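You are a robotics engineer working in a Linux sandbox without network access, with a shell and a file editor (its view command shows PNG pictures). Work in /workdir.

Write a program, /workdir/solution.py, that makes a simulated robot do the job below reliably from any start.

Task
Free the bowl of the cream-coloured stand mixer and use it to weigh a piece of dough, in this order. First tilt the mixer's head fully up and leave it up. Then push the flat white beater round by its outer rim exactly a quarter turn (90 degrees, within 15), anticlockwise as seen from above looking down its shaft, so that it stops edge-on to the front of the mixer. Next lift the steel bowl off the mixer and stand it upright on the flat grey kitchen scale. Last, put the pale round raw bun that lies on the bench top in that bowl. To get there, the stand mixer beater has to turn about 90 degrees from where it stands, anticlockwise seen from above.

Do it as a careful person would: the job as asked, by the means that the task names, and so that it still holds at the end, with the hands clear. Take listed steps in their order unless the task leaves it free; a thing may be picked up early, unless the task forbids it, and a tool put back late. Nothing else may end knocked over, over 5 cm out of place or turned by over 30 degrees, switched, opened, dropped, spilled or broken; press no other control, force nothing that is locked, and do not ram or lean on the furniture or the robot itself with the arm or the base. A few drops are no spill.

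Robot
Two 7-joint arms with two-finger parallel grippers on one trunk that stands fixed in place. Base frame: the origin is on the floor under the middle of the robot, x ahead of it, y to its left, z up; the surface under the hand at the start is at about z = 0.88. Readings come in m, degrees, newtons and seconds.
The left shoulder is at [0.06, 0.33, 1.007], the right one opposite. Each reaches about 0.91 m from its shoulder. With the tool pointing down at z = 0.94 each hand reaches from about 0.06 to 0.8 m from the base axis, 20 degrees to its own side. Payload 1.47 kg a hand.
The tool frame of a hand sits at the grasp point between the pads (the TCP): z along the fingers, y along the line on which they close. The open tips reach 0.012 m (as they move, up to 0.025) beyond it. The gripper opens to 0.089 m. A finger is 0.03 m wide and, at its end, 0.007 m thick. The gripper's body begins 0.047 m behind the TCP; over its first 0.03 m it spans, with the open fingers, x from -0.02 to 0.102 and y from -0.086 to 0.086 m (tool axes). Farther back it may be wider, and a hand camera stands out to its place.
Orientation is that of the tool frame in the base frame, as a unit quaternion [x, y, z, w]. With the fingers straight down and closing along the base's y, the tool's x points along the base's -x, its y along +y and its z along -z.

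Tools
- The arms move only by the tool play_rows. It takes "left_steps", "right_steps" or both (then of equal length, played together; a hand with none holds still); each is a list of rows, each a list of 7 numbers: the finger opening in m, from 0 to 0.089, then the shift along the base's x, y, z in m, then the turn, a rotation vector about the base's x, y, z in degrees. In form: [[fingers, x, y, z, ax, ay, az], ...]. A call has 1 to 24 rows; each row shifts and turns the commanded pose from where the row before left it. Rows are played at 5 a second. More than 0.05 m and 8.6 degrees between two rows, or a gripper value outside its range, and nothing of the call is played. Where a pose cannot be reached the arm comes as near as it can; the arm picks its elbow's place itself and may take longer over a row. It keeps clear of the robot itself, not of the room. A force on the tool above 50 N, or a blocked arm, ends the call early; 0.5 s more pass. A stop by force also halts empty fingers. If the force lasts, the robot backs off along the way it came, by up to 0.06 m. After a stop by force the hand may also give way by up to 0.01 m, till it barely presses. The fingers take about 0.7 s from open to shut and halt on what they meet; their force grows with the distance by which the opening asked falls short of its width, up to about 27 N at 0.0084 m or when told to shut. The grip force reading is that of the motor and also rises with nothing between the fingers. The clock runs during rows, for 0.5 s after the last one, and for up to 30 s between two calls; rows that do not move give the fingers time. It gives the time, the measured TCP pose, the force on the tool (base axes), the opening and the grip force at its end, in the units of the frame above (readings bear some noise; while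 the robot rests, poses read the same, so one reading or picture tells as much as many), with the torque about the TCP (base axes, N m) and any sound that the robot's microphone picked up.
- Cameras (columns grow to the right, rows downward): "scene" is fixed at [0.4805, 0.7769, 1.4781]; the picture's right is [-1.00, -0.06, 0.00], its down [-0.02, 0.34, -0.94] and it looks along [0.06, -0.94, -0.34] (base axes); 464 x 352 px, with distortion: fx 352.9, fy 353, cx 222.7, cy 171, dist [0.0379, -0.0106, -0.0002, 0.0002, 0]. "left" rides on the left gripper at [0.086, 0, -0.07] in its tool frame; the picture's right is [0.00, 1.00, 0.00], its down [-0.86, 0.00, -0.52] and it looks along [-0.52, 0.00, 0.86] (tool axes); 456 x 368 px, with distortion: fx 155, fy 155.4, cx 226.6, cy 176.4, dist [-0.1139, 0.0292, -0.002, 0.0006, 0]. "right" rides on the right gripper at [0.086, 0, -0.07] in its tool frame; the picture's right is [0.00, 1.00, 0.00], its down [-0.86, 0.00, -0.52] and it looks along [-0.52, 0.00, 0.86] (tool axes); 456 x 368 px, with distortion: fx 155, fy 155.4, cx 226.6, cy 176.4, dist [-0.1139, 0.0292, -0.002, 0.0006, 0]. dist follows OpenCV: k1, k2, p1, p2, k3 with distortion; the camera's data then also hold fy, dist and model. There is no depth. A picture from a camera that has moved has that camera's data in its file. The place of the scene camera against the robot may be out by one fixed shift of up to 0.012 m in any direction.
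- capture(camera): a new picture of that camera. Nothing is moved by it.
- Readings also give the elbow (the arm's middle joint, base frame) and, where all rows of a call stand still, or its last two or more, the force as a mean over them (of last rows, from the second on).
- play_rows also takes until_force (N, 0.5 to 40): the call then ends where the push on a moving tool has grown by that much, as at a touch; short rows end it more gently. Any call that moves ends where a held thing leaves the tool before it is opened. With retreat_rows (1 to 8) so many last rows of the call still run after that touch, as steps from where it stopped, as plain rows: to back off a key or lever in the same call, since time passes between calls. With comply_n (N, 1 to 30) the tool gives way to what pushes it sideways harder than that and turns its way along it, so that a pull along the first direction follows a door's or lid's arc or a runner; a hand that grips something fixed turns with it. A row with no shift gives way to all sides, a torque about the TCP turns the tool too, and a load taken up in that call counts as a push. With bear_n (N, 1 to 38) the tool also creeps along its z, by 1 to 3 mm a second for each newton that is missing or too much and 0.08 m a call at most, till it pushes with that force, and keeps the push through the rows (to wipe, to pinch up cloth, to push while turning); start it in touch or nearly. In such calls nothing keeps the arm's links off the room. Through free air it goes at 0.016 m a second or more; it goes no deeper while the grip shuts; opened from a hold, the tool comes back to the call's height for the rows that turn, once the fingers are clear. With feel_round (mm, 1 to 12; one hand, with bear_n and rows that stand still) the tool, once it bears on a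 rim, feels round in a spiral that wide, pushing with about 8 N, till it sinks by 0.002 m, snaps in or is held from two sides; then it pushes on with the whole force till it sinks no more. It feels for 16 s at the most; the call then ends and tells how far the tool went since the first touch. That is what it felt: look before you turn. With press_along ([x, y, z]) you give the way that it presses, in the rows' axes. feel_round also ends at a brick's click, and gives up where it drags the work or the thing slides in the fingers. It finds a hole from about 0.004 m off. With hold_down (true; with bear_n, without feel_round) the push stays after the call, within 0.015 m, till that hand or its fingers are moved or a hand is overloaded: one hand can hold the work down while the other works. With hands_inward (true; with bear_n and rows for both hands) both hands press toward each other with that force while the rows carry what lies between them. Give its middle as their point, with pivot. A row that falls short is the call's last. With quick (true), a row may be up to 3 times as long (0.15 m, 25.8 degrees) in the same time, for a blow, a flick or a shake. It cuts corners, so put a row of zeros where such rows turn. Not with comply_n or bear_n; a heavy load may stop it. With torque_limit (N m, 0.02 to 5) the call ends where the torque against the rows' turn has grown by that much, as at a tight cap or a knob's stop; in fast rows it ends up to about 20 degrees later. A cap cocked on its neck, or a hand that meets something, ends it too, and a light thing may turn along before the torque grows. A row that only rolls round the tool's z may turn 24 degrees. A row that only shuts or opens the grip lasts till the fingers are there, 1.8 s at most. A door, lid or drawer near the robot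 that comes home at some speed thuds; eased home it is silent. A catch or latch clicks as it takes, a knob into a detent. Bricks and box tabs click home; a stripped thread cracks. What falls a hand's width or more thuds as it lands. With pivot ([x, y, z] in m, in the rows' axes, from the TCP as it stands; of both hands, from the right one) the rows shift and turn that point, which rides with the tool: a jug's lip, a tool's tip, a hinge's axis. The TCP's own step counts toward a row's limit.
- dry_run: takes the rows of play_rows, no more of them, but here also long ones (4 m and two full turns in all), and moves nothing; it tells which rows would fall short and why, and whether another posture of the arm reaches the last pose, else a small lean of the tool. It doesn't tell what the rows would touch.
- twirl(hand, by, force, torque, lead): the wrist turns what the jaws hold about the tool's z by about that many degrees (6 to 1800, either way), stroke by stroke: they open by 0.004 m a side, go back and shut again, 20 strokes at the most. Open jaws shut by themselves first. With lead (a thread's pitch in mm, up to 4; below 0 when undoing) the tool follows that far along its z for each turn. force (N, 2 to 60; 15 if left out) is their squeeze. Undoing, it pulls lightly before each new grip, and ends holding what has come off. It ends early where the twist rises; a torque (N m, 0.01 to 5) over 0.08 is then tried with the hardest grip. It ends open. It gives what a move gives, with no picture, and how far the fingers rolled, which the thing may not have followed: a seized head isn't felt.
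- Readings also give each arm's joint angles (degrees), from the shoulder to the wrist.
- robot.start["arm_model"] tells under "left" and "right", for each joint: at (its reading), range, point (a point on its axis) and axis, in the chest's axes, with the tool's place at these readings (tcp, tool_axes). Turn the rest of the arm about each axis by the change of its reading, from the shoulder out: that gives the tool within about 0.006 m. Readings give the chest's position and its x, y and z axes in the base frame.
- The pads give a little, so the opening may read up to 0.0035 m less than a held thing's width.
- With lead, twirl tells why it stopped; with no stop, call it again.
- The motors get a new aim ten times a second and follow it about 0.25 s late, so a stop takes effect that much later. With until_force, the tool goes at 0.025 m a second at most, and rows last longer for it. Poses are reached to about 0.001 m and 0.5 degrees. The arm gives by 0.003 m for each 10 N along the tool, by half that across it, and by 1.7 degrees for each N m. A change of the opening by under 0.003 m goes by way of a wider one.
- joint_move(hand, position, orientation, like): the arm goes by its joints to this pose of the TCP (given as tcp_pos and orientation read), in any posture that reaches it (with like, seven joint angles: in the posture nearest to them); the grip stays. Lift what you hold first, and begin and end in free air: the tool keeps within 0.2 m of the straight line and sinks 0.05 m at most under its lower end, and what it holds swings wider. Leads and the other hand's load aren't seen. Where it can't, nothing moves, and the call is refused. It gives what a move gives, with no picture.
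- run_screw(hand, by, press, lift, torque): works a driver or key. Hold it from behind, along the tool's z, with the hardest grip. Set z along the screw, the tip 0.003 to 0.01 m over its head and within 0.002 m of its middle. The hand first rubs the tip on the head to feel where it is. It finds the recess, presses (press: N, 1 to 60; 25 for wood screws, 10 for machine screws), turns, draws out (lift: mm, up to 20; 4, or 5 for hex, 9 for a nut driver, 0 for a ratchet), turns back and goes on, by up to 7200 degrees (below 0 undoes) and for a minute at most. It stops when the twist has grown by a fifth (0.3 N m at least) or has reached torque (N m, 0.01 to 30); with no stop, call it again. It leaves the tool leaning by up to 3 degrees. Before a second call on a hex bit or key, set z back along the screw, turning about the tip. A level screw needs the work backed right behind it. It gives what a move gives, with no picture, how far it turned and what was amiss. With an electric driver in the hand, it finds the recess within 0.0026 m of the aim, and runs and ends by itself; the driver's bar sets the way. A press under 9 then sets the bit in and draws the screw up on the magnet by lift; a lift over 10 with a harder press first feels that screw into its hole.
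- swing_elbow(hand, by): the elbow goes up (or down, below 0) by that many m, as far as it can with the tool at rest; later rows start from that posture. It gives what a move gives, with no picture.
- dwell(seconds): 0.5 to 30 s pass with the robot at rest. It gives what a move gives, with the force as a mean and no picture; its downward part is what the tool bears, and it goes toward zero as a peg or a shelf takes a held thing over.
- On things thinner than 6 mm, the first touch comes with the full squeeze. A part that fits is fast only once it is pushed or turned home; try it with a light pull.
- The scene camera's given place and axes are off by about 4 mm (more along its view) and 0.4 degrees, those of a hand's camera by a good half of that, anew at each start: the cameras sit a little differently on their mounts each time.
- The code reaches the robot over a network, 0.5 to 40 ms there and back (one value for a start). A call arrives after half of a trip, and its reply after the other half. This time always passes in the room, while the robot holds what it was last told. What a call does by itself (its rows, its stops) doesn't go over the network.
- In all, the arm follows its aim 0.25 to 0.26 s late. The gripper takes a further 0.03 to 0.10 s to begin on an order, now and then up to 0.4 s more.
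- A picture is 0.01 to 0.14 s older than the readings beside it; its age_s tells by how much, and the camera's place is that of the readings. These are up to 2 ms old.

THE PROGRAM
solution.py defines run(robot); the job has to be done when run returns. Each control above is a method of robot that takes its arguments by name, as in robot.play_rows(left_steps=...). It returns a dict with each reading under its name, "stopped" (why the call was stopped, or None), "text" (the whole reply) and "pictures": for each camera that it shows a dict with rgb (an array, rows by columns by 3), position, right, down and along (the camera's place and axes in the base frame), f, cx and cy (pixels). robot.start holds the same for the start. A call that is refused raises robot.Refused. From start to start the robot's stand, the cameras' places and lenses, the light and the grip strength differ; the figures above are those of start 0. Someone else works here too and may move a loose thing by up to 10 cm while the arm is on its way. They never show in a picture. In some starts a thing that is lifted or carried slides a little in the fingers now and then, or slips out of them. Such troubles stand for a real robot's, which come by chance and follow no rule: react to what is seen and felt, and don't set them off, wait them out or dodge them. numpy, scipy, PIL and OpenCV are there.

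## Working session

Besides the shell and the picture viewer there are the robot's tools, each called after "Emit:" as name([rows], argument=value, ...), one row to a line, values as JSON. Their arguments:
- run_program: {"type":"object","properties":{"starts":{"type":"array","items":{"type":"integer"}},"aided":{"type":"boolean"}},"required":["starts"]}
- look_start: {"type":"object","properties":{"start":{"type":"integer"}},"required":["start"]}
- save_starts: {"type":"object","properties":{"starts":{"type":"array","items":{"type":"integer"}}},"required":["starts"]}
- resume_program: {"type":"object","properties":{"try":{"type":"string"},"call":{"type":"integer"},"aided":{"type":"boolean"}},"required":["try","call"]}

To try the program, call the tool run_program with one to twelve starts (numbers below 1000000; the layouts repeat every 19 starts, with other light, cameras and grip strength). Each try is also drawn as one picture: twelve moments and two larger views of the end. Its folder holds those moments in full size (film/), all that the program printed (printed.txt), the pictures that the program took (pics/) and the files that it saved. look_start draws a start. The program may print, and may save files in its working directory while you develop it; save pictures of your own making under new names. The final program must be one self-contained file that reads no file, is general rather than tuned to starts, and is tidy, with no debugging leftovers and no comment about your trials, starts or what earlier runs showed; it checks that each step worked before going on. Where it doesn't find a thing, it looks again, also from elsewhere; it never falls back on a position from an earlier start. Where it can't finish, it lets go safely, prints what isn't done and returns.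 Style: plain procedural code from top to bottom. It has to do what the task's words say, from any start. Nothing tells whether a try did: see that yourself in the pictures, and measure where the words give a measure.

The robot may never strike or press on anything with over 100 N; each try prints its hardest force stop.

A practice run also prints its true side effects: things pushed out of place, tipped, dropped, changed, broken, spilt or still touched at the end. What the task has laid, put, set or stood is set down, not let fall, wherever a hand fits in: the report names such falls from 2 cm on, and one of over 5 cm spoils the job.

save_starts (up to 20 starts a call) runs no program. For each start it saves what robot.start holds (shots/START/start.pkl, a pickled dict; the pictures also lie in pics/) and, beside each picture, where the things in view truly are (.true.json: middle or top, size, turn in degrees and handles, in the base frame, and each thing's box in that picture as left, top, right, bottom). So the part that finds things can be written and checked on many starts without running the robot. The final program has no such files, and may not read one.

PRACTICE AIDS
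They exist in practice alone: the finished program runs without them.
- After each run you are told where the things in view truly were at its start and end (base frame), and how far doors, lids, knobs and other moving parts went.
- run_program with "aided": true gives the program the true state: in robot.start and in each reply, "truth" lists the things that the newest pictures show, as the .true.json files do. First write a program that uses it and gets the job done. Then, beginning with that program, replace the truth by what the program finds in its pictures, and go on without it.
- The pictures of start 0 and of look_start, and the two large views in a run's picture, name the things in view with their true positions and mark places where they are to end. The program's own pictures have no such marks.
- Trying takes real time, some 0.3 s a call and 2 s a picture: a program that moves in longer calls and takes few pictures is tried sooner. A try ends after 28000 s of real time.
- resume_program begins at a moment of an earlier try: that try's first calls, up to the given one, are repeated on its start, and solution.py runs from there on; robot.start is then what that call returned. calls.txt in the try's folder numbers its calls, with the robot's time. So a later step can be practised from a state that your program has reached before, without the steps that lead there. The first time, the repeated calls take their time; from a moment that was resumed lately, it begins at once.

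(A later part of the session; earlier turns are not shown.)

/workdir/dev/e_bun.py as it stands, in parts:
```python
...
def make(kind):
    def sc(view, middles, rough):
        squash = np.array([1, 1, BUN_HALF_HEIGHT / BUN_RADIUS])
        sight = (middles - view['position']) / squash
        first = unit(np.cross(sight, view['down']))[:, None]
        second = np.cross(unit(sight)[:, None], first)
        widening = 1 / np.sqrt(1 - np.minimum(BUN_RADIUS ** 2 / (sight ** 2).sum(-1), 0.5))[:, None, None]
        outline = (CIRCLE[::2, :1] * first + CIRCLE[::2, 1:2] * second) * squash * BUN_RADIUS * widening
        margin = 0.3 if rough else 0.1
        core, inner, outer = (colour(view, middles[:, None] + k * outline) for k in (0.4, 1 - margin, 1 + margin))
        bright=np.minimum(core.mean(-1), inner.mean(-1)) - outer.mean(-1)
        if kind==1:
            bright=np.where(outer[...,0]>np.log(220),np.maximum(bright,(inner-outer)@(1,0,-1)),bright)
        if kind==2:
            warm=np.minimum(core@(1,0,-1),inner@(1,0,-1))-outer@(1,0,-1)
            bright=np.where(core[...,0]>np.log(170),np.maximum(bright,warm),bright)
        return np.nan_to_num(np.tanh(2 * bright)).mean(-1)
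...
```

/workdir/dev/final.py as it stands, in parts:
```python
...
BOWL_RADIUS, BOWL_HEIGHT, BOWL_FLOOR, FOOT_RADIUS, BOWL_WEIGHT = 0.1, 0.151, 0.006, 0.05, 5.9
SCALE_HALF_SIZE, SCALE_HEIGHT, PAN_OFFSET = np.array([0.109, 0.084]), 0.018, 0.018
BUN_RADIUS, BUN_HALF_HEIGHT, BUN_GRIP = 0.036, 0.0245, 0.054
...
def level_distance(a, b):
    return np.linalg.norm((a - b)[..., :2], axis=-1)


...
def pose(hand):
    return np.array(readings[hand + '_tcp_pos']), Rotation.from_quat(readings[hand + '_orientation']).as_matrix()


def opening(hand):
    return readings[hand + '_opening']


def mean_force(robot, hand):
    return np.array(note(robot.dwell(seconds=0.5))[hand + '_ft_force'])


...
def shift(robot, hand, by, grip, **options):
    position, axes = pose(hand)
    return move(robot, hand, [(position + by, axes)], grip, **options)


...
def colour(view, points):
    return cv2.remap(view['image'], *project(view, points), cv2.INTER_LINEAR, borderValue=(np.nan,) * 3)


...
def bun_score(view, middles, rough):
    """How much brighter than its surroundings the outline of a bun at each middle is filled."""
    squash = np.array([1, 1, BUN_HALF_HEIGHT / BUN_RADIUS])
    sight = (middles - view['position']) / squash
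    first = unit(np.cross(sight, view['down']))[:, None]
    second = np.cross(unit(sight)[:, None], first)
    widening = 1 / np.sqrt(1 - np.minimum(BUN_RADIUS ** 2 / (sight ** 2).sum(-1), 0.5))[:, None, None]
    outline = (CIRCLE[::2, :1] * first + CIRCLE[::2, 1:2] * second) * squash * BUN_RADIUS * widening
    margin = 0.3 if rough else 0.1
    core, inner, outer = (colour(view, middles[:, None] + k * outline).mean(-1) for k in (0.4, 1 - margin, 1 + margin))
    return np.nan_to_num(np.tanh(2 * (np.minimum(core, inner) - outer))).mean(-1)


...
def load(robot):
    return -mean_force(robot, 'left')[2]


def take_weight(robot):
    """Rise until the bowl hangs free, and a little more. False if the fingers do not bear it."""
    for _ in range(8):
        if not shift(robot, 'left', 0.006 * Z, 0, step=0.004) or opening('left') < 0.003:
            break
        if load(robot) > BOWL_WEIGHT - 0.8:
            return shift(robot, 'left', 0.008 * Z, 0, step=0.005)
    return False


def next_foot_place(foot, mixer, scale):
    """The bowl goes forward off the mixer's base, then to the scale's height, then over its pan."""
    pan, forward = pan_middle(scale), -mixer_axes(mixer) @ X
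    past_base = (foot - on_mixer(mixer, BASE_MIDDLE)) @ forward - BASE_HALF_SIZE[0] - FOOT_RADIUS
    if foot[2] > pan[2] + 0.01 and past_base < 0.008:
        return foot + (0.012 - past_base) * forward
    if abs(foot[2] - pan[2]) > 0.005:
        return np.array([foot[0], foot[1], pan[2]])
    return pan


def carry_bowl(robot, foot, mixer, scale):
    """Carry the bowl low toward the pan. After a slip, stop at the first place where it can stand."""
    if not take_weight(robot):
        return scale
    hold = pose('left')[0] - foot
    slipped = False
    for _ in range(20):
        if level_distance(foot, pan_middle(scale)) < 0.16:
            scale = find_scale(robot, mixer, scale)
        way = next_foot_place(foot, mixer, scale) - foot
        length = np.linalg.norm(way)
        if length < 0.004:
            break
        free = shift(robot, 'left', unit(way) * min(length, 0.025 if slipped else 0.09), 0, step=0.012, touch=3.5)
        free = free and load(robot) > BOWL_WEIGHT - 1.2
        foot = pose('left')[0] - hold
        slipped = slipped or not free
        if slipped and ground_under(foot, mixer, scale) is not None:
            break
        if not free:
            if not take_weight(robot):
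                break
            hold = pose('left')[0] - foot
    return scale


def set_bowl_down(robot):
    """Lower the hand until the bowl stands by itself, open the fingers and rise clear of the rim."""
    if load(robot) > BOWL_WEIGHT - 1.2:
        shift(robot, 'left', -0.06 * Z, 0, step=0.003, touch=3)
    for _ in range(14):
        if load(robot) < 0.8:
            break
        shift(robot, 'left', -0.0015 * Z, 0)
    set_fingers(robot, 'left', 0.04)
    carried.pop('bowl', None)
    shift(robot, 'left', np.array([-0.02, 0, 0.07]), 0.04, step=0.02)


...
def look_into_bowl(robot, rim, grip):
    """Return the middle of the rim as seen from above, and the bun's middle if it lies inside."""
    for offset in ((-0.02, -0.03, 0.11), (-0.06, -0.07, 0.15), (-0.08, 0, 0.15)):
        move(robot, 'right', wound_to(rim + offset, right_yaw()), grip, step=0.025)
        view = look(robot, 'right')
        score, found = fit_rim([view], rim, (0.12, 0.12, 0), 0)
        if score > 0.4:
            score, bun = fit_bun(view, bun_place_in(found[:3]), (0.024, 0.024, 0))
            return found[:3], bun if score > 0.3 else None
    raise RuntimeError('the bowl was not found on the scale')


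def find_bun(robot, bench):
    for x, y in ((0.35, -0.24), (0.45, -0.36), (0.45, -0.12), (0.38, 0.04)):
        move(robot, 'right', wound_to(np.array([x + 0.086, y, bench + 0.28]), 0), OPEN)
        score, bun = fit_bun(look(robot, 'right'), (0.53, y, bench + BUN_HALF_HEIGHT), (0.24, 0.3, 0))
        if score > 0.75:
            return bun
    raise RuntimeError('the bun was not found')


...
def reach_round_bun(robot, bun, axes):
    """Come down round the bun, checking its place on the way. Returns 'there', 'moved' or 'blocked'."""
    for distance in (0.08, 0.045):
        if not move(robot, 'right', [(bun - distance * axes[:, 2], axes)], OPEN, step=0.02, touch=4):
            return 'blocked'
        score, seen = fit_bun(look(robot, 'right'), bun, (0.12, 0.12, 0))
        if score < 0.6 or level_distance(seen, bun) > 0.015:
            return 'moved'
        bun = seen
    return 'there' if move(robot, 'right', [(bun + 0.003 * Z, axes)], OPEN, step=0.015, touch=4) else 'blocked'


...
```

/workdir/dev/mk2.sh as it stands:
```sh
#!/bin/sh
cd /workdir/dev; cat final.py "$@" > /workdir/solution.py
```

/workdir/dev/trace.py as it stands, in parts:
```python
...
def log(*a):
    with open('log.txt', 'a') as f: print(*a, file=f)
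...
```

```bash
cd /workdir/dev; cat > ed.py <<'EOF'
s=open('/workdir/dev/final.py').read()
def rep(a,b):
    global s
    assert s.count(a)==1,(s.count(a),a)
    s=s.replace(a,b)
def between(a,b,new):
    global s
    i=s.index(a);j=s.index(b,i)
    s=s[:i]+new+s[j:]
def done():
    open('/workdir/dev/final.py','w').write(s)
    import ast;ast.parse(s)
EOF
python - <<'EOF'
from ed import *
rep('''"""How much brighter than its surroundings the outline of a bun at each middle is filled."""''',
    '''"""How well a bun's outline at each middle is filled: brighter than around it, or warmer than glare."""''')
rep('''    core, inner, outer = (colour(view, middles[:, None] + k * outline).mean(-1) for k in (0.4, 1 - margin, 1 + margin))
    return np.nan_to_num(np.tanh(2 * (np.minimum(core, inner) - outer))).mean(-1)
''','''    core, inner, outer = (colour(view, middles[:, None] + k * outline) for k in (0.4, 1 - margin, 1 + margin))
    brighter, warmer = (np.minimum(core @ mix, inner @ mix) - outer @ mix for mix in (np.ones(3) / 3, (1, 0, -1)))
    contrast = np.where(core[..., 0] > np.log(170), np.maximum(brighter, warmer), brighter)
    return np.nan_to_num(np.tanh(2 * contrast)).mean(-1)
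''')
rep("if score < 0.6 or level_distance(seen, bun) > 0.015:","if score < 0.4 or level_distance(seen, bun) > 0.015:")
rep("bun if score > 0.3 else None","bun if score > 0.42 else None")
rep("        if score > 0.75:\n            return bun","        if score > 0.7:\n            return bun")
between('def take_weight(','def next_foot_place(','''def sagged_hand():
    """The left hand's place, less the sag of the bowl's foot, which shows in how the wall pries the pads apart."""
    return pose('left')[0] - SAG_PER_OPENING * opening('left') * Z


def take_weight(robot):
    """Rise until the bowl hangs free, and a little more. False if the fingers do not bear it."""
    free_from = np.inf
    for _ in range(12):
        if not shift(robot, 'left', 0.005 * Z, 0, step=0.003):
            break
        if load(robot) > BOWL_WEIGHT - 0.8:
            free_from = min(free_from, sagged_hand()[2])
            if sagged_hand()[2] > free_from + 0.007:
                return True
        elif opening('left') < 0.003:
            break
    return False


''')
rep("    hold = pose('left')[0] - foot\n    slipped","    hold = sagged_hand() - foot\n    slipped")
rep("foot = pose('left')[0] - hold","foot = sagged_hand() - hold")
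rep("            hold = pose('left')[0] - foot","            hold = sagged_hand() - foot")
rep("SCALE_HALF_SIZE, SCALE_HEIGHT, PAN_OFFSET =","SAG_PER_OPENING = 6\nSCALE_HALF_SIZE, SCALE_HEIGHT, PAN_OFFSET =")
rep("    for _ in range(14):\n        if load(robot) < 0.8:\n            break\n        shift(robot, 'left', -0.0015 * Z, 0)","    for _ in range(20):\n        if load(robot) < 1:\n            break\n        shift(robot, 'left', -0.002 * Z, 0)")
rep("robot.dwell(seconds=0.5)","robot.dwell(seconds=0.8)")
done()
EOF
sh mk2.sh trace.py
```

```text
(no output)
```

Emit:
run_program(starts=[11,14,15,16,17,18], aided=true)

```text
start 11: the program ran to its end; ended at 289 s after 202 calls; force stops 0; side effects: mixer bowl tipped; picture: runs/020_start11/film.png
truly, at the start (base frame, m): stand mixer head middle [0.831, 0.19, 1.166], turned to -0.0 degrees (shut 0.0, open 50.0); stand mixer beater middle [0.75, 0.19, 1.011], turned to 0.0 degrees (shut 0.0, open 180.0); mixer bowl middle [0.75, 0.172, 0.996], turned -90.0 degrees; kitchen scale pan top [0.458, 0.06, 0.898], turned -90.0 degrees; raw bun middle [0.45, -0.15, 0.904]; microwave power dial middle [0.695, 0.442, 1.074], turned to 180.0 degrees (shut 0.0, open 180.0); kitchen scale middle [0.44, 0.06, 0.889], turned -90.0 degrees
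truly, at the end (base frame, m): stand mixer head middle [0.916, 0.19, 1.242], turned to 50.0 degrees (shut 0.0, open 50.0); stand mixer beater middle [0.746, 0.19, 1.204], turned to 62.5 degrees (shut 0.0, open 180.0); mixer bowl middle [0.577, 0.256, 0.951], turned -60.0 degrees; kitchen scale pan top [0.458, 0.06, 0.898], turned -90.0 degrees; raw bun middle [0.45, -0.15, 0.904]; mixer bowl top [0.575, 0.315, 0.912], turned -60.0 degrees; kitchen scale tare button middle [0.354, 0.005, 0.899], slid to -0.0 (shut 0.0, open 0.002); kitchen scale middle [0.44, 0.06, 0.889], turned -90.0 degrees; small baking tray middle [0.695, -0.13, 0.893], turned -92.0 degrees
truly, parts that move: stand mixer head turns from 0 (shut) to 50 (open) degrees: -0 at the start, -0 to 50 on the way, 50 at the end; stand mixer beater turns from 0 (shut) to 180 (open) degrees: 0 at the start, 0 to 93.3 on the way, 62.5 at the end; microwave power dial turns from 0 (shut) to 180 (open) degrees: 180 at the start, 180 to 180 on the way, 180 at the end; microwave timer dial turns from 0 (shut) to 300 (open) degrees: 0 at the start, 0 to 0 on the way, 0 at the end; kitchen scale tare button slides from 0 (shut) to 2 (open) mm: -0 at the start, -0 to -0 on the way, -0 at the end; stand mixer speed dial turns from 0 (shut) to 120 (open) degrees: 0 at the start, 0 to 0 on the way, 0 at the end; microwave door turns from 0 (shut) to 100 (open) degrees: 0 at the start, 0 to 0 on the way, 0 at the end; top steel cabinet drawer slides from 0 (shut) to 475 (open) mm: 0 at the start, 0 to 0 on the way, 0 at the end
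Stopped: the bowl was not found. Not done: stand the bowl on the scale; put the bun in the bowl.

start 14: the program ran to its end; ended at 208 s after 133 calls; force stops 0; side effects: none; picture: runs/020_start14/film.png
truly, at the start (base frame, m): stand mixer head middle [0.831, 0.19, 1.166], turned to -0.0 degrees (shut 0.0, open 50.0); stand mixer beater middle [0.75, 0.19, 1.011], turned to 0.0 degrees (shut 0.0, open 180.0); mixer bowl middle [0.75, 0.172, 0.996], turned -90.0 degrees; kitchen scale pan top [0.458, 0.06, 0.898], turned -90.0 degrees; raw bun middle [0.45, -0.15, 0.904]; microwave power dial middle [0.695, 0.442, 1.074], turned to 180.0 degrees (shut 0.0, open 180.0); kitchen scale middle [0.44, 0.06, 0.889], turned -90.0 degrees
truly, at the end (base frame, m): stand mixer head middle [0.916, 0.19, 1.242], turned to 49.9 degrees (shut 0.0, open 50.0); stand mixer beater middle [0.746, 0.19, 1.204], turned to 89.3 degrees (shut 0.0, open 180.0); mixer bowl middle [0.463, 0.038, 0.973], turned -87.0 degrees; raw bun middle [0.464, 0.057, 0.928]; mixer bowl top [0.463, 0.056, 0.904], turned -87.0 degrees; microwave power dial middle [0.695, 0.442, 1.074], turned to 180.0 degrees (shut 0.0, open 180.0); kitchen scale tare button middle [0.354, 0.005, 0.899], slid to -0.0 (shut 0.0, open 0.002); microwave timer dial middle [0.695, 0.442, 0.977], turned to 0.0 degrees (shut 0.0, open 300.0); kitchen scale middle [0.44, 0.06, 0.889], turned -90.0 degrees; tea towel middle [0.511, 0.56, 0.881], its own corners [[0.327, 0.699, 0.881], [0.325, 0.436, 0.881], [0.687, 0.427, 0.881], [0.69, 0.69, 0.881]], 100% lying open
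truly, parts that move: stand mixer head turns from 0 (shut) to 50 (open) degrees: -0 at the start, -0 to 50 on the way, 49.9 at the end; stand mixer beater turns from 0 (shut) to 180 (open) degrees: 0 at the start, 0 to 89.3 on the way, 89.3 at the end; microwave power dial turns from 0 (shut) to 180 (open) degrees: 180 at the start, 180 to 180 on the way, 180 at the end; microwave timer dial turns from 0 (shut) to 300 (open) degrees: 0 at the start, 0 to 0 on the way, 0 at the end; kitchen scale tare button slides from 0 (shut) to 2 (open) mm: -0 at the start, -0 to -0 on the way, -0 at the end; stand mixer speed dial turns from 0 (shut) to 120 (open) degrees: 0 at the start, 0 to 0 on the way, 0 at the end; microwave door turns from 0 (shut) to 100 (open) degrees: 0 at the start, 0 to 0 on the way, 0 at the end; top steel cabinet drawer slides from 0 (shut) to 475 (open) mm: 0 at the start, 0 to 0 on the way, 0 at the end
Done: the head is up, the beater is edge-on, and the bun lies in the bowl on the scale.

start 15: the program ran to its end; ended at 211 s after 133 calls; force stops 0; side effects: none; picture: runs/020_start15/film.png
truly, at the start (base frame, m): stand mixer head middle [0.831, 0.14, 1.166], turned to -0.0 degrees (shut 0.0, open 50.0); stand mixer beater middle [0.75, 0.14, 1.011], turned to 0.0 degrees (shut 0.0, open 180.0); mixer bowl middle [0.75, 0.122, 0.996], turned -90.0 degrees; kitchen scale pan top [0.458, 0.01, 0.898], turned -90.0 degrees; raw bun middle [0.45, -0.2, 0.904]; microwave power dial middle [0.695, 0.392, 1.074], turned to 180.0 degrees (shut 0.0, open 180.0); tea towel middle [0.511, 0.51, 0.881], its own corners [[0.327, 0.649, 0.881], [0.325, 0.386, 0.881], [0.687, 0.377, 0.881], [0.69, 0.64, 0.881]], 100%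 lying open; kitchen scale tare button middle [0.354, -0.045, 0.899], slid to -0.0 (shut 0.0, open 0.002); kitchen cleaner bottle trigger middle [0.366, 0.758, 1.105], turned to -0.0 degrees (shut 0.0, open 20.0)
truly, at the end (base frame, m): stand mixer head middle [0.916, 0.14, 1.242], turned to 49.9 degrees (shut 0.0, open 50.0); stand mixer beater middle [0.746, 0.14, 1.204], turned to 88.7 degrees (shut 0.0, open 180.0); mixer bowl middle [0.46, -0.01, 0.973], turned -87.0 degrees; raw bun middle [0.457, 0.006, 0.928]; microwave power dial middle [0.695, 0.392, 1.074], turned to 180.0 degrees (shut 0.0, open 180.0); kitchen scale tare button middle [0.354, -0.045, 0.899], slid to -0.0 (shut 0.0, open 0.002); tea towel middle [0.511, 0.51, 0.881], its own corners [[0.327, 0.649, 0.881], [0.325, 0.386, 0.881], [0.687, 0.377, 0.881], [0.69, 0.64, 0.881]], 100% lying open; microwave timer dial middle [0.695, 0.392, 0.977], turned to 0.0 degrees (shut 0.0, open 300.0); kitchen scale middle [0.44, 0.01, 0.889], turned -90.0 degrees
truly, parts that move: stand mixer head turns from 0 (shut) to 50 (open) degrees: -0 at the start, -0 to 50 on the way, 49.9 at the end; stand mixer beater turns from 0 (shut) to 180 (open) degrees: 0 at the start, 0 to 88.7 on the way, 88.7 at the end; microwave power dial turns from 0 (shut) to 180 (open) degrees: 180 at the start, 180 to 180 on the way, 180 at the end; kitchen scale tare button slides from 0 (shut) to 2 (open) mm: -0 at the start, -0 to -0 on the way, -0 at the end; kitchen cleaner bottle trigger turns from 0 (shut) to 20 (open) degrees: -0 at the start, -0 to -0 on the way, -0 at the end; microwave timer dial turns from 0 (shut) to 300 (open) degrees: 0 at the start, 0 to 0 on the way, 0 at the end; stand mixer speed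 dial turns from 0 (shut) to 120 (open) degrees: 0 at the start, 0 to 0 on the way, 0 at the end; microwave door turns from 0 (shut) to 100 (open) degrees: 0 at the start, 0 to 0 on the way, 0 at the end
Done: the head is up, the beater is edge-on, and the bun lies in the bowl on the scale.

start 16: the program ran to its end; ended at 216 s after 139 calls; force stops 0; side effects: none; picture: runs/020_start16/film.png
truly, at the start (base frame, m): stand mixer head middle [0.881, 0.14, 1.166], turned to -0.0 degrees (shut 0.0, open 50.0); stand mixer beater middle [0.8, 0.14, 1.011], turned to 0.0 degrees (shut 0.0, open 180.0); mixer bowl middle [0.8, 0.122, 0.996], turned -90.0 degrees; kitchen scale pan top [0.508, 0.01, 0.898], turned -90.0 degrees; raw bun middle [0.5, -0.2, 0.904]; kitchen scale tare button middle [0.404, -0.045, 0.899], slid to -0.0 (shut 0.0, open 0.002)
truly, at the end (base frame, m): stand mixer head middle [0.966, 0.14, 1.242], turned to 49.9 degrees (shut 0.0, open 50.0); stand mixer beater middle [0.796, 0.14, 1.204], turned to 92.1 degrees (shut 0.0, open 180.0); mixer bowl middle [0.509, -0.005, 0.973], turned -87.0 degrees; raw bun middle [0.506, 0.013, 0.928]; kitchen scale tare button middle [0.404, -0.045, 0.899], slid to -0.0 (shut 0.0, open 0.002); microwave power dial middle [0.745, 0.392, 1.074], turned to 180.0 degrees (shut 0.0, open 180.0); tea towel middle [0.561, 0.51, 0.881], its own corners [[0.377, 0.649, 0.881], [0.375, 0.386, 0.881], [0.737, 0.377, 0.881], [0.74, 0.64, 0.881]], 100% lying open
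truly, parts that move: stand mixer head turns from 0 (shut) to 50 (open) degrees: -0 at the start, -0 to 50 on the way, 49.9 at the end; stand mixer beater turns from 0 (shut) to 180 (open) degrees: 0 at the start, 0 to 92.1 on the way, 92.1 at the end; kitchen scale tare button slides from 0 (shut) to 2 (open) mm: -0 at the start, -0 to -0 on the way, -0 at the end; microwave power dial turns from 0 (shut) to 180 (open) degrees: 180 at the start, 180 to 180 on the way, 180 at the end; microwave timer dial turns from 0 (shut) to 300 (open) degrees: 0 at the start, 0 to 0 on the way, 0 at the end; stand mixer speed dial turns from 0 (shut) to 120 (open) degrees: 0 at the start, 0 to 0 on the way, 0 at the end; microwave door turns from 0 (shut) to 100 (open) degrees: 0 at the start, 0 to 0 on the way, 0 at the end; microwave turntable turns from 0 (shut) to 90 (open) degrees: 0 at the start, 0 to 0 on the way, 0 at the end
Done: the head is up, the beater is edge-on, and the bun lies in the bowl on the scale.

start 17: the program ran to its end; ended at 214 s after 135 calls; force stops 0; side effects: none; picture: runs/020_start17/film.png
truly, at the start (base frame, m): stand mixer head middle [0.831, 0.19, 1.166], turned to -0.0 degrees (shut 0.0, open 50.0); stand mixer beater middle [0.75, 0.19, 1.011], turned to 0.0 degrees (shut 0.0, open 180.0); mixer bowl middle [0.75, 0.172, 0.996], turned -90.0 degrees; kitchen scale pan top [0.458, 0.06, 0.898], turned -90.0 degrees; raw bun middle [0.45, -0.15, 0.904]; microwave power dial middle [0.695, 0.442, 1.074], turned to 180.0 degrees (shut 0.0, open 180.0); kitchen scale middle [0.44, 0.06, 0.889], turned -90.0 degrees
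truly, at the end (base frame, m): stand mixer head middle [0.916, 0.19, 1.242], turned to 49.9 degrees (shut 0.0, open 50.0); stand mixer beater middle [0.746, 0.19, 1.204], turned to 90.2 degrees (shut 0.0, open 180.0); mixer bowl middle [0.46, 0.04, 0.973], turned -86.0 degrees; raw bun middle [0.46, 0.059, 0.928]; microwave power dial middle [0.695, 0.442, 1.074], turned to 180.0 degrees (shut 0.0, open 180.0); kitchen scale tare button middle [0.354, 0.005, 0.899], slid to -0.0 (shut 0.0, open 0.002); microwave timer dial middle [0.695, 0.442, 0.977], turned to 0.0 degrees (shut 0.0, open 300.0); kitchen scale middle [0.44, 0.06, 0.889], turned -90.0 degrees; tea towel middle [0.511, 0.56, 0.881], its own corners [[0.327, 0.699, 0.881], [0.325, 0.436, 0.881], [0.687, 0.427, 0.881], [0.69, 0.69, 0.881]], 100% lying open
truly, parts that move: stand mixer head turns from 0 (shut) to 50 (open) degrees: -0 at the start, -0 to 50 on the way, 49.9 at the end; stand mixer beater turns from 0 (shut) to 180 (open) degrees: 0 at the start, 0 to 90.2 on the way, 90.2 at the end; microwave power dial turns from 0 (shut) to 180 (open) degrees: 180 at the start, 180 to 180 on the way, 180 at the end; microwave timer dial turns from 0 (shut) to 300 (open) degrees: 0 at the start, 0 to 0 on the way, 0 at the end; kitchen scale tare button slides from 0 (shut) to 2 (open) mm: -0 at the start, -0 to -0 on the way, -0 at the end; stand mixer speed dial turns from 0 (shut) to 120 (open) degrees: 0 at the start, 0 to 0 on the way, 0 at the end; microwave door turns from 0 (shut) to 100 (open) degrees: 0 at the start, 0 to 0 on the way, 0 at the end; top steel cabinet drawer slides from 0 (shut) to 475 (open) mm: 0 at the start, 0 to 0 on the way, 0 at the end
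Done: the head is up, the beater is edge-on, and the bun lies in the bowl on the scale.

start 18: the program ran to its end; ended at 215 s after 139 calls; force stops 0; side effects: none; picture: runs/020_start18/film.png
truly, at the start (base frame, m): stand mixer head middle [0.831, 0.19, 1.166], turned to -0.0 degrees (shut 0.0, open 50.0); stand mixer beater middle [0.75, 0.19, 1.011], turned to 0.0 degrees (shut 0.0, open 180.0); mixer bowl middle [0.75, 0.172, 0.996], turned -90.0 degrees; kitchen scale pan top [0.458, 0.06, 0.898], turned -90.0 degrees; raw bun middle [0.45, -0.15, 0.904]; microwave power dial middle [0.695, 0.442, 1.074], turned to 180.0 degrees (shut 0.0, open 180.0); kitchen scale middle [0.44, 0.06, 0.889], turned -90.0 degrees
truly, at the end (base frame, m): stand mixer head middle [0.916, 0.19, 1.242], turned to 49.9 degrees (shut 0.0, open 50.0); stand mixer beater middle [0.746, 0.19, 1.204], turned to 88.5 degrees (shut 0.0, open 180.0); mixer bowl middle [0.459, 0.044, 0.973], turned -86.0 degrees; raw bun middle [0.459, 0.063, 0.928]; microwave power dial middle [0.695, 0.442, 1.074], turned to 180.0 degrees (shut 0.0, open 180.0); kitchen scale tare button middle [0.354, 0.005, 0.899], slid to -0.0 (shut 0.0, open 0.002); microwave timer dial middle [0.695, 0.442, 0.977], turned to 0.0 degrees (shut 0.0, open 300.0); kitchen scale middle [0.44, 0.06, 0.889], turned -90.0 degrees; tea towel middle [0.511, 0.56, 0.881], its own corners [[0.327, 0.699, 0.881], [0.325, 0.436, 0.881], [0.687, 0.427, 0.881], [0.69, 0.69, 0.881]], 100% lying open
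truly, parts that move: stand mixer head turns from 0 (shut) to 50 (open) degrees: -0 at the start, -0 to 50 on the way, 49.9 at the end; stand mixer beater turns from 0 (shut) to 180 (open) degrees: 0 at the start, 0 to 88.5 on the way, 88.5 at the end; microwave power dial turns from 0 (shut) to 180 (open) degrees: 180 at the start, 180 to 180 on the way, 180 at the end; microwave timer dial turns from 0 (shut) to 300 (open) degrees: 0 at the start, 0 to 0 on the way, 0 at the end; kitchen scale tare button slides from 0 (shut) to 2 (open) mm: -0 at the start, -0 to -0 on the way, -0 at the end; stand mixer speed dial turns from 0 (shut) to 120 (open) degrees: 0 at the start, 0 to 0 on the way, 0 at the end; microwave door turns from 0 (shut) to 100 (open) degrees: 0 at the start, 0 to 0 on the way, 0 at the end; top steel cabinet drawer slides from 0 (shut) to 475 (open) mm: 0 at the start, 0 to 0 on the way, 0 at the end
Done: the head is up, the beater is edge-on, and the bun lies in the bowl on the scale.
```

```bash
cd /workdir; grep -n "" runs/020_start11/log.txt | sed -n '/grasp_bowl move/,$p' | grep -v "look \|find_scale" | sed -E 's/\[-?[0-9]+, -?[0-9]+, -?[0-9]+, -?[0-9]+, -?[0-9]+, -?[0-9]+, -?[0-9]+\]//; s/\[0.45, -0.15, 0.904\]//; s/the force on the tool changed by as much//' | cut -c1-200
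```

```text
81:  grasp_bowl move l t 111.0 [0.733 0.284 1.103] F [-0.4, 0.0, 1.4] op 0.0405 0.0   | 49.9 93.1 [[0.75, 0.172, 0.996], 0, -90.0] 
82:  grasp_bowl move l t 114.2 [0.75  0.282 1.044] F [-0.7, -1.0, 0.4] op 0.0405 0.1   | 49.9 93.1 [[0.75, 0.172, 0.996], 0, -90.0] 
83:  grasp_bowl set_fingers l t 115.9 [0.75  0.283 1.044] F [-0.1, 0.8, -0.7] op 0.0069 19.8   | 49.9 93.1 [[0.754, 0.169, 0.996], 0, -88.0] 
84:* move_bowl grasp_bowl 0.0s True
85:  take_weight move l t 117.0 [0.75  0.283 1.047] F [0.4, -0.1, -4.7] op 0.0069 19.5   | 49.9 93.1 [[0.753, 0.17, 0.996], 1, -88.0] 
86:* take_weight mean_force 0.0s [ 0.1 -0.5 -5. ]
87:  take_weight move l t 119.5 [0.75  0.283 1.055] F [0.8, -0.7, -5.0] op 0.0084 20.4   | 49.9 93.1 [[0.75, 0.172, 0.997], 4, -90.0] 
88:* take_weight mean_force 0.0s [-0.4  0.  -7.1]
89:  take_weight move l t 121.9 [0.75  0.283 1.059] F [0.4, 0.0, -4.4] op 0.0093 20.7   | 49.9 93.1 [[0.748, 0.173, 0.997], 6, -91.0] 
90:* take_weight mean_force 0.0s [ 0.8  1.7 -3.4]
91:  take_weight move l t 124.3 [0.75  0.283 1.064] F [0.9, -0.2, -5.7] op 0.0098 19.8   | 49.9 93.1 [[0.747, 0.175, 1.0], 8, -92.0] 
92:* take_weight mean_force 0.0s [-0.2 -0.8 -6.5]
93:  take_weight move l t 126.8 [0.75  0.283 1.069] F [0.0, 1.1, -5.7] op 0.0098 19.6   | 49.9 93.1 [[0.747, 0.174, 1.004], 8, -92.0] 
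94:* take_weight mean_force 0.0s [ 0.7  0.4 -5.8]
95:  take_weight move l t 129.3 [0.75  0.283 1.074] F [1.0, -1.1, -5.1] op 0.0098 19.8   | 49.9 93.1 [[0.747, 0.175, 1.009], 8, -92.0] 
96:* take_weight mean_force 0.0s [ 0.9 -0.7 -5.2]
97:* carry_bowl take_weight 0.0s True
98:  carry_bowl move l t 135.2 [0.66  0.283 1.077] F [-0.4, 0.8, 1.1] op 0.0239 0.4  STOP stopped in row 9 (left hand):  | 49.9 93.1 [[0.664, 0.189, 0.993], 16, -88.0] 
99:  take_weight move l t 137.1 [0.66  0.282 1.081] F [-0.2, 0.0, -0.9] op 0.0096 19.8   | 49.9 93.1 [[0.656, 0.177, 1.0], 9, -94.0] 
100:* take_weight mean_force 0.0s [ 0.5 -0.1  0. ]
101:  take_weight move l t 140.3 [0.659 0.283 1.085] F [0.7, 0.8, -5.4] op 0.0096 19.7   | 49.9 93.1 [[0.655, 0.177, 1.005], 9, -94.0] 
102:* take_weight mean_force 0.0s [ 0.3 -0.3 -6.7]
103:  take_weight move l t 142.7 [0.66  0.283 1.091] F [0.2, -0.1, -7.2] op 0.0096 19.3   | 49.9 93.1 [[0.656, 0.177, 1.011], 9, -94.0] 
104:* take_weight mean_force 0.0s [-0.5  0.4 -5.8]
105:  take_weight move l t 145.1 [0.66  0.282 1.095] F [-0.3, 0.1, -5.8] op 0.0096 19.4   | 49.9 93.1 [[0.656, 0.177, 1.015], 9, -94.0] 
106:* take_weight mean_force 0.0s [-0.4 -0.1 -5.6]
107:* carry_bowl take_weight 0.0s True
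108:  carry_bowl move l t 148.1 [0.659 0.282 1.121] F [-0.4, 0.1, -6.5] op 0.0096 19.4   | 49.9 93.1 [[0.655, 0.177, 1.04], 9, -94.0] 
109:* carry_bowl mean_force 0.0s [-0.7 -0.2 -6.8]
110:  carry_bowl move l t 151.2 [0.66  0.282 1.144] F [0.2, 0.5, -7.7] op 0.0102 19.8   | 49.9 93.2 [[0.655, 0.178, 1.062], 10, -94.0] 
111:* carry_bowl mean_force 0.0s [ 0.1 -0.1 -7.8]
112:  carry_bowl move l t 153.8 [0.659 0.282 1.16 ] F [0.9, -0.1, -9.5] op 0.0141 19.6   | 50.0 92.9 [[0.651, 0.187, 1.066], 16, -95.0] 
113:* carry_bowl mean_force 0.0s [-0.5  0.1 -9.9]
114:  carry_bowl move l t 156.8 [0.66  0.283 1.183] F [0.1, -0.8, -6.5] op 0.0104 19.9   | 50.0 31.1 [[0.649, 0.18, 1.098], 11, -96.0] 
115:* carry_bowl mean_force 0.0s [-0.4 -0.6 -5.7]
116:  carry_bowl move l t 159.8 [0.635 0.283 1.183] F [0.6, 0.5, -6.0] op 0.0104 19.5   | 50.0 18.3 [[0.624, 0.18, 1.098], 11, -96.0] 
117:* carry_bowl mean_force 0.0s [-0.1 -0.7 -5.8]
118:  carry_bowl move l t 162.9 [0.612 0.285 1.182] F [0.5, -0.4, -7.1] op 0.0109 20.2  STOP stopped in row 4 (left hand):  | 50.0 12.2 [[0.601, 0.184, 1.093], 13, -96.0] 
119:  take_weight move l t 164.0 [0.613 0.285 1.186] F [1.4, -0.5, -8.3] op 0.0122 19.7   | 50.0 13.5 [[0.6, 0.187, 1.095], 15, -96.0] 
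120:* take_weight mean_force 0.0s [ 1.  -0.6 -8.8]
121:  take_weight move l t 166.4 [0.613 0.285 1.19 ] F [0.6, 0.8, -9.3] op 0.0127 19.6   | 50.0 14.6 [[0.6, 0.19, 1.096], 17, -96.0] 
122:* take_weight mean_force 0.0s [ 0.9  1.1 -9.3]
123:  take_weight move l t 168.9 [0.612 0.285 1.196] F [3.4, 0.8, -9.2] op 0.0145 20.0   | 50.0 16.4 [[0.598, 0.193, 1.097], 19, -97.0] 
124:* take_weight mean_force 0.0s [ 3.2 -0.2 -9.6]
125:  take_weight move l t 171.3 [0.613 0.285 1.2  ] F [4.5, 0.9, -10.0] op 0.0156 19.7   | 50.0 17.7 [[0.597, 0.196, 1.099], 21, -98.0] 
126:* take_weight mean_force 0.0s [  3.4  -0.5 -10.1]
127:  take_weight move l t 173.7 [0.613 0.285 1.205] F [1.9, 1.6, -9.8] op 0.0166 20.1   | 50.0 19.2 [[0.594, 0.199, 1.101], 23, -98.0] 
128:* take_weight mean_force 0.0s [  2.6   2.5 -10.1]
129:  take_weight move l t 176.1 [0.613 0.284 1.211] F [3.1, 1.4, -9.8] op 0.0185 19.8   | 50.0 20.9 [[0.593, 0.203, 1.103], 26, -99.0] 
130:* take_weight mean_force 0.0s [ 2.7  1.3 -9.3]
131:  take_weight move l t 178.6 [0.613 0.284 1.215] F [4.0, 0.1, -9.7] op 0.019 20.2   | 50.0 21.8 [[0.591, 0.205, 1.105], 28, -100.0] 
132:* take_weight mean_force 0.0s [ 3.1  0.1 -9.9]
133:  take_weight move l t 181.0 [0.613 0.285 1.22 ] F [3.1, 0.9, -10.0] op 0.0205 19.9   | 50.0 22.9 [[0.589, 0.209, 1.108], 30, -101.0] 
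134:* take_weight mean_force 0.0s [ 4.8  1.1 -9.8]
135:  take_weight move l t 183.4 [0.613 0.285 1.225] F [4.2, 1.2, -10.6] op 0.0206 20.4   | 50.0 23.8 [[0.587, 0.211, 1.112], 31, -101.0] 
136:* take_weight mean_force 0.0s [  4.1   1.3 -10.2]
137:  take_weight move l t 185.8 [0.613 0.285 1.23 ] F [4.2, 1.0, -10.4] op 0.0216 20.2   | 50.0 26.2 [[0.586, 0.213, 1.114], 33, -102.0] 
138:* take_weight mean_force 0.0s [  3.6   1.4 -11. ]
139:  take_weight move l t 188.3 [0.613 0.285 1.236] F [2.0, 2.7, -8.4] op 0.0194 20.3   | 50.0 33.5 [[0.583, 0.215, 1.117], 34, -103.0] 
140:* take_weight mean_force 0.0s [ 0.7  2.5 -8.4]
141:* carry_bowl take_weight 0.1s True
142:  carry_bowl move l t 190.6 [0.61  0.283 1.236] F [-0.5, 0.3, -7.0] op 0.0156 20.0  STOP stopped in row 2 (left hand):  | 50.0 41.2 [[0.583, 0.211, 1.113], 31, -100.0] 
143:  take_weight move l t 191.7 [0.61  0.285 1.241] F [2.5, -0.3, -8.8] op 0.0161 19.7   | 50.0 43.0 [[0.583, 0.215, 1.116], 33, -101.0] 
144:* take_weight mean_force 0.0s [ 2.  -0.2 -7.1]
145:  take_weight move l t 194.2 [0.611 0.284 1.246] F [2.0, -1.3, -9.2] op 0.0168 20.2   | 50.0 57.3 [[0.583, 0.22, 1.117], 35, -102.0] 
146:* take_weight mean_force 0.0s [ 2.4 -1.1 -8.9]
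147:  take_weight move l t 196.6 [0.61  0.284 1.253] F [0.2, -1.5, -4.8] op 0.0091 17.1   | 50.0 62.6 [[0.592, 0.239, 1.103], 39, -105.0] 
148:* take_weight mean_force 0.0s [-0.3  1.  -6.1]
149:* carry_bowl take_weight 0.0s True
150:  carry_bowl move l t 199.6 [0.585 0.285 1.253] F [0.1, -0.2, -5.7] op 0.0079 19.6   | 50.0 62.5 [[0.578, 0.244, 1.099], 41, -101.0] 
151:* carry_bowl mean_force 0.0s [ 0.4  0.3 -5.1]
152:* set_bowl_down mean_force 0.0s [-0.1  0.6 -6.3]
153:  set_bowl_down move l t 207.2 [0.585 0.285 1.191] F [-0.3, 0.5, -5.9] op 0.0078 19.9   | 50.0 62.5 [[0.579, 0.245, 1.037], 41, -101.0] 
154:* set_bowl_down mean_force 0.0s [ 0.3  0.  -5.7]
155:  set_bowl_down move l t 209.4 [0.584 0.285 1.189] F [1.3, 0.8, -5.7] op 0.0078 19.7   | 50.0 62.5 [[0.578, 0.245, 1.035], 41, -101.0] 
156:* set_bowl_down mean_force 0.0s [-0.4  0.3 -6.3]
157:  set_bowl_down move l t 211.6 [0.585 0.285 1.187] F [-0.5, 0.8, -5.9] op 0.0078 20.2   | 50.0 62.5 [[0.579, 0.245, 1.033], 41, -101.0] 
158:* set_bowl_down mean_force 0.0s [-0.5  0.3 -5.9]
159:  set_bowl_down move l t 213.9 [0.585 0.284 1.185] F [-0.9, 0.0, -6.4] op 0.0078 19.6   | 50.0 62.5 [[0.579, 0.245, 1.031], 41, -101.0] 
160:* set_bowl_down mean_force 0.0s [-0.6  0.  -6.8]
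161:  set_bowl_down move l t 216.1 [0.584 0.285 1.183] F [-0.9, 0.0, -5.7] op 0.0078 20.4   | 50.0 62.5 [[0.579, 0.245, 1.029], 41, -101.0] 
162:* set_bowl_down mean_force 0.0s [-0.3  0.3 -6.2]
163:  set_bowl_down move l t 218.3 [0.585 0.284 1.181] F [0.2, -0.4, -5.0] op 0.0078 20.2   | 50.0 62.5 [[0.579, 0.245, 1.027], 41, -101.0] 
164:* set_bowl_down mean_force 0.0s [ 0.5  0.  -5.4]
165:  set_bowl_down move l t 220.6 [0.585 0.285 1.179] F [-1.1, 1.4, -5.5] op 0.0078 19.6   | 50.0 62.5 [[0.579, 0.245, 1.025], 41, -101.0] 
166:* set_bowl_down mean_force 0.0s [-0.1 -0.1 -5.8]
167:  set_bowl_down move l t 222.8 [0.585 0.285 1.177] F [0.7, -0.1, -5.9] op 0.0078 20.2   | 50.0 62.5 [[0.579, 0.245, 1.023], 41, -101.0] 
168:* set_bowl_down mean_force 0.0s [-0.2  0.  -6. ]
169:  set_bowl_down move l t 225.0 [0.585 0.285 1.175] F [-0.1, -0.1, -6.3] op 0.0078 19.8   | 50.0 62.5 [[0.579, 0.245, 1.021], 41, -101.0] 
170:* set_bowl_down mean_force 0.0s [ 0.   0.5 -5.9]
171:  set_bowl_down move l t 227.2 [0.584 0.285 1.173] F [-0.1, -0.3, -6.1] op 0.0078 19.7   | 50.0 62.5 [[0.579, 0.245, 1.019], 41, -101.0] 
172:* set_bowl_down mean_force 0.0s [-0.5 -0.3 -5.7]
173:  set_bowl_down move l t 229.4 [0.584 0.285 1.171] F [-0.5, -0.4, -6.2] op 0.0078 19.5   | 50.0 62.5 [[0.579, 0.245, 1.017], 41, -101.0] 
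174:* set_bowl_down mean_force 0.0s [-0.3  0.6 -6.3]
175:  set_bowl_down move l t 231.7 [0.585 0.285 1.169] F [0.4, 0.7, -5.7] op 0.0078 19.9   | 50.0 62.5 [[0.579, 0.245, 1.015], 41, -101.0] 
176:* set_bowl_down mean_force 0.0s [-0.8 -1.2 -6. ]
177:  set_bowl_down move l t 233.9 [0.585 0.285 1.167] F [0.2, -0.1, -5.6] op 0.0078 20.0   | 50.0 62.5 [[0.579, 0.245, 1.013], 41, -101.0] 
178:* set_bowl_down mean_force 0.0s [-0.5  1.  -6.6]
179:  set_bowl_down move l t 236.1 [0.584 0.285 1.165] F [-0.5, -0.6, -5.6] op 0.0078 20.3   | 50.0 62.5 [[0.579, 0.245, 1.011], 41, -101.0] 
180:* set_bowl_down mean_force 0.0s [-0.3  0.5 -6.4]
181:  set_bowl_down move l t 238.4 [0.585 0.285 1.163] F [-0.4, -0.3, -6.3] op 0.0078 20.3   | 50.0 62.5 [[0.579, 0.246, 1.009], 41, -101.0] 
182:* set_bowl_down mean_force 0.0s [-0.3 -0.3 -5.8]
183:  set_bowl_down move l t 240.6 [0.585 0.285 1.161] F [-0.1, 0.5, -5.2] op 0.0078 20.0   | 50.0 62.5 [[0.579, 0.246, 1.006], 41, -101.0] 
184:* set_bowl_down mean_force 0.0s [-0.1 -0.4 -5.7]
185:  set_bowl_down move l t 242.8 [0.585 0.285 1.159] F [0.6, -0.6, -5.8] op 0.0078 19.7   | 50.0 62.5 [[0.579, 0.246, 1.004], 41, -101.0] 
186:* set_bowl_down mean_force 0.0s [ 0.7  0.2 -6.7]
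187:  set_bowl_down move l t 245.1 [0.584 0.284 1.157] F [-0.4, 0.0, -6.3] op 0.0078 20.2   | 50.0 62.5 [[0.579, 0.246, 1.002], 42, -101.0] 
188:* set_bowl_down mean_force 0.0s [ 1.1  0.6 -5.9]
189:  set_bowl_down move l t 247.3 [0.585 0.285 1.155] F [0.0, -0.6, -5.8] op 0.0078 19.9   | 50.0 62.5 [[0.579, 0.246, 1.001], 42, -101.0] 
190:* set_bowl_down mean_force 0.0s [ 0.4 -0.4 -6.7]
191:  set_bowl_down move l t 249.5 [0.585 0.285 1.153] F [0.4, 0.9, -5.3] op 0.0078 19.6   | 50.0 62.5 [[0.579, 0.246, 0.998], 42, -101.0] 
192:* set_bowl_down mean_force 0.0s [ 0.6 -0.5 -6.7]
193:  set_bowl_down move l t 251.7 [0.584 0.285 1.15 ] F [0.5, 0.6, -5.3] op 0.0078 19.8   | 50.0 62.5 [[0.579, 0.246, 0.996], 42, -101.0] 
194:  set_bowl_down set_fingers l t 253.4 [0.584 0.285 1.151] F [-0.6, -0.1, -0.9] op 0.0398 0.1   | 50.0 62.5 [[0.564, 0.259, 0.953], 44, -54.0] 
195:  set_bowl_down move l t 255.0 [0.564 0.285 1.221] F [-0.6, 0.2, 0.6] op 0.0398 0.0   | 50.0 62.5 [[0.575, 0.256, 0.952], 44, -59.0] 
199:  find_bowl move l t 258.1 [0.462 0.215 1.31 ] F [0.1, 0.4, -0.9] op 0.0398 0.1   | 50.0 62.5 [[0.577, 0.256, 0.951], 43, -60.0] 
201:  find_bowl move l t 259.4 [0.503 0.285 1.268] F [0.3, 0.2, 0.3] op 0.0398 0.0   | 50.0 62.5 [[0.577, 0.256, 0.951], 43, -60.0] 
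203:* find_bowl fit_rim 1.3s (0.35, array([ 0.6407,  0.0695,  1.1455, -8.4375,  6.5625]))
204:  find_bowl move l t 261.8 [0.482 0.315 1.319] F [-0.1, 0.4, -0.5] op 0.0398 0.0   | 50.0 62.5 [[0.577, 0.256, 0.951], 43, -60.0] 
206:* find_bowl fit_rim 13.4s (0.48, array([ 0.6125,  0.1067,  1.2145, -0.625 , 20.625 ]))
207:  find_bowl move l t 276.5 [0.422 0.264 1.369] F [0.5, 0.0, 0.0] op 0.0398 0.0   | 50.0 62.5 [[0.577, 0.256, 0.951], 43, -60.0] 
209:* find_bowl fit_rim 2.9s (0.44, array([ 0.6525,  0.0323,  1.157 , -1.5625, -0.9375]))
210:  let_go set_fingers l t 281.0 [0.422 0.264 1.368] F [-0.6, 0.3, 0.9] op 0.062 0.0   | 50.0 62.5 [[0.577, 0.256, 0.951], 43, -60.0] 
211:* let_go in_reach 0.0s True
212:  let_go move l t 284.1 [0.397 0.264 1.424] F [-0.8, -0.7, 0.0] op 0.062 0.0   | 50.0 62.5 [[0.577, 0.256, 0.951], 43, -60.0] 
213:  let_go set_fingers r t 285.4 [ 0.413 -0.181  1.147] F [0.0, -0.3, 0.0] op 0.0889 0.1   | 50.0 62.5 [[0.577, 0.256, 0.951], 43, -60.0] 
214:* let_go in_reach 0.0s True
215:  let_go move r t 288.6 [ 0.413 -0.18   1.206] F [0.4, 1.0, -0.1] op 0.0889 0.0   | 50.0 62.5 [[0.577, 0.256, 0.951], 43, -60.0] 
```

View /workdir/runs/020_start11/film.png

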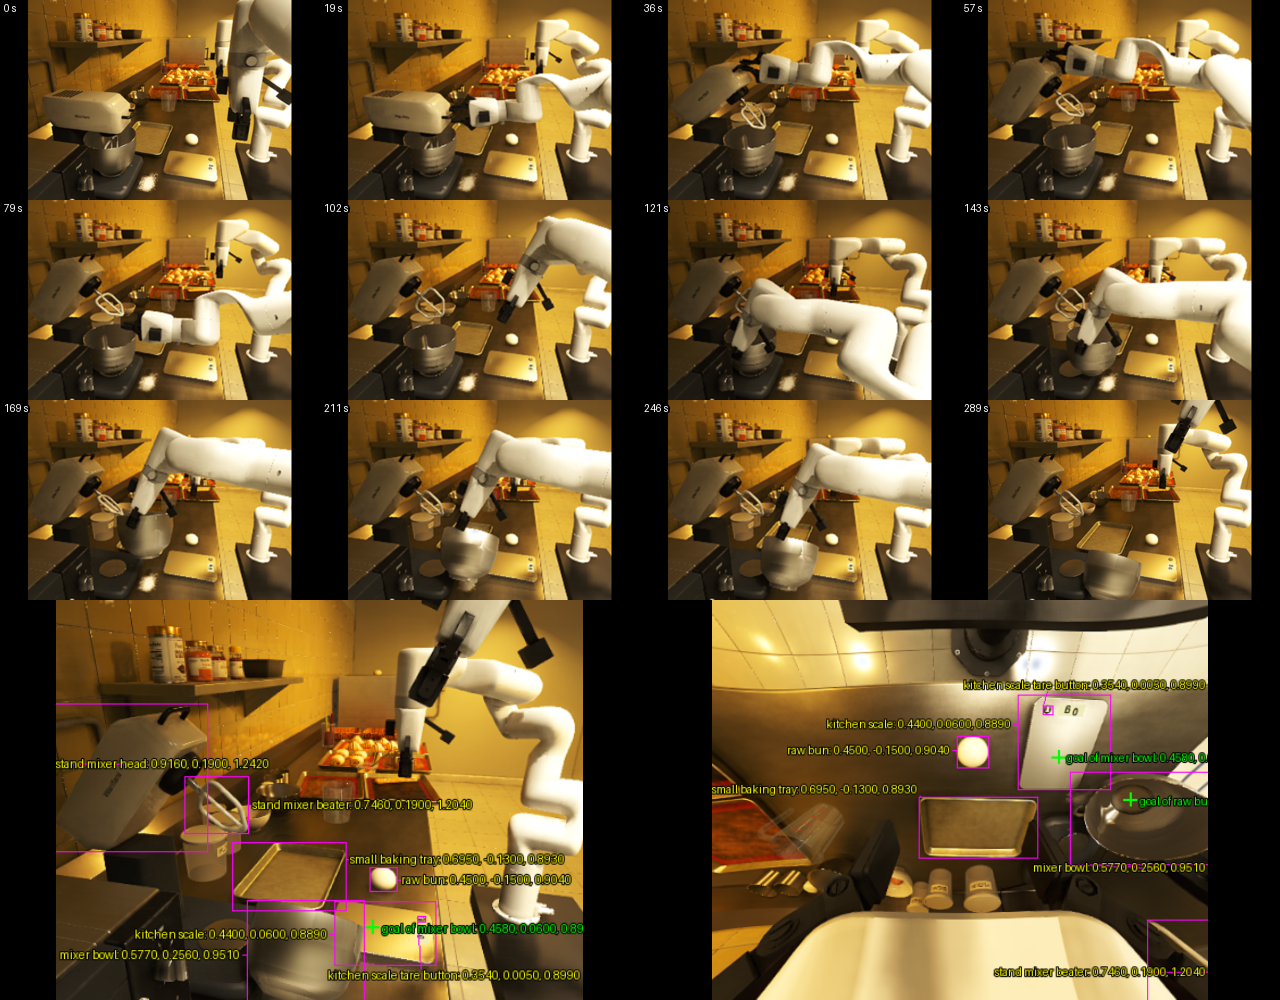

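```bash
cd /workdir; for r in runs/013_* runs/012_* runs/01[4-7]_*; do echo $r $(grep -ic "left the tool" $r/log.txt $r/printed.txt $r/calls.txt 2>/dev/null | cut -d: -f2); done; ls runs/020_start11; sed -n 95,104p runs/020_start11/calls.txt | cut -c1-400; grep -n "def load" -A75 dev/final.py | head -5
```

```text
runs/013_start0 0 0 0
runs/013_start10 0 0 0
runs/013_start11 0 0 0
runs/013_start12 0 0 0
runs/013_start13 0 0 0
runs/013_start2 0 0 0
runs/013_start3 0 0 0
runs/013_start4 0 0 0
runs/013_start5 0 0 0
runs/013_start6 0 0 0
runs/013_start7 0 0 0
runs/013_start9 0 0 0
runs/012_start1 0 0
runs/012_start8 0 0
runs/014_start9 2 0
runs/015_start9 0 0
runs/016_start9 0 0
runs/017_start9 0 0
calls.txt
data.pk
film
film.png
log.txt
pics
printed.txt
solution.py
95 140.3 s play_rows
96 141.6 s dwell
97 142.7 s play_rows
98 144.0 s dwell
99 145.1 s play_rows
100 146.4 s dwell
101 148.1 s play_rows
102 149.4 s dwell
103 151.2 s play_rows
104 152.5 s dwell
486:def load(robot):
487-    return -mean_force(robot, 'left')[2]
488-
489-
490-def sagged_hand():
```

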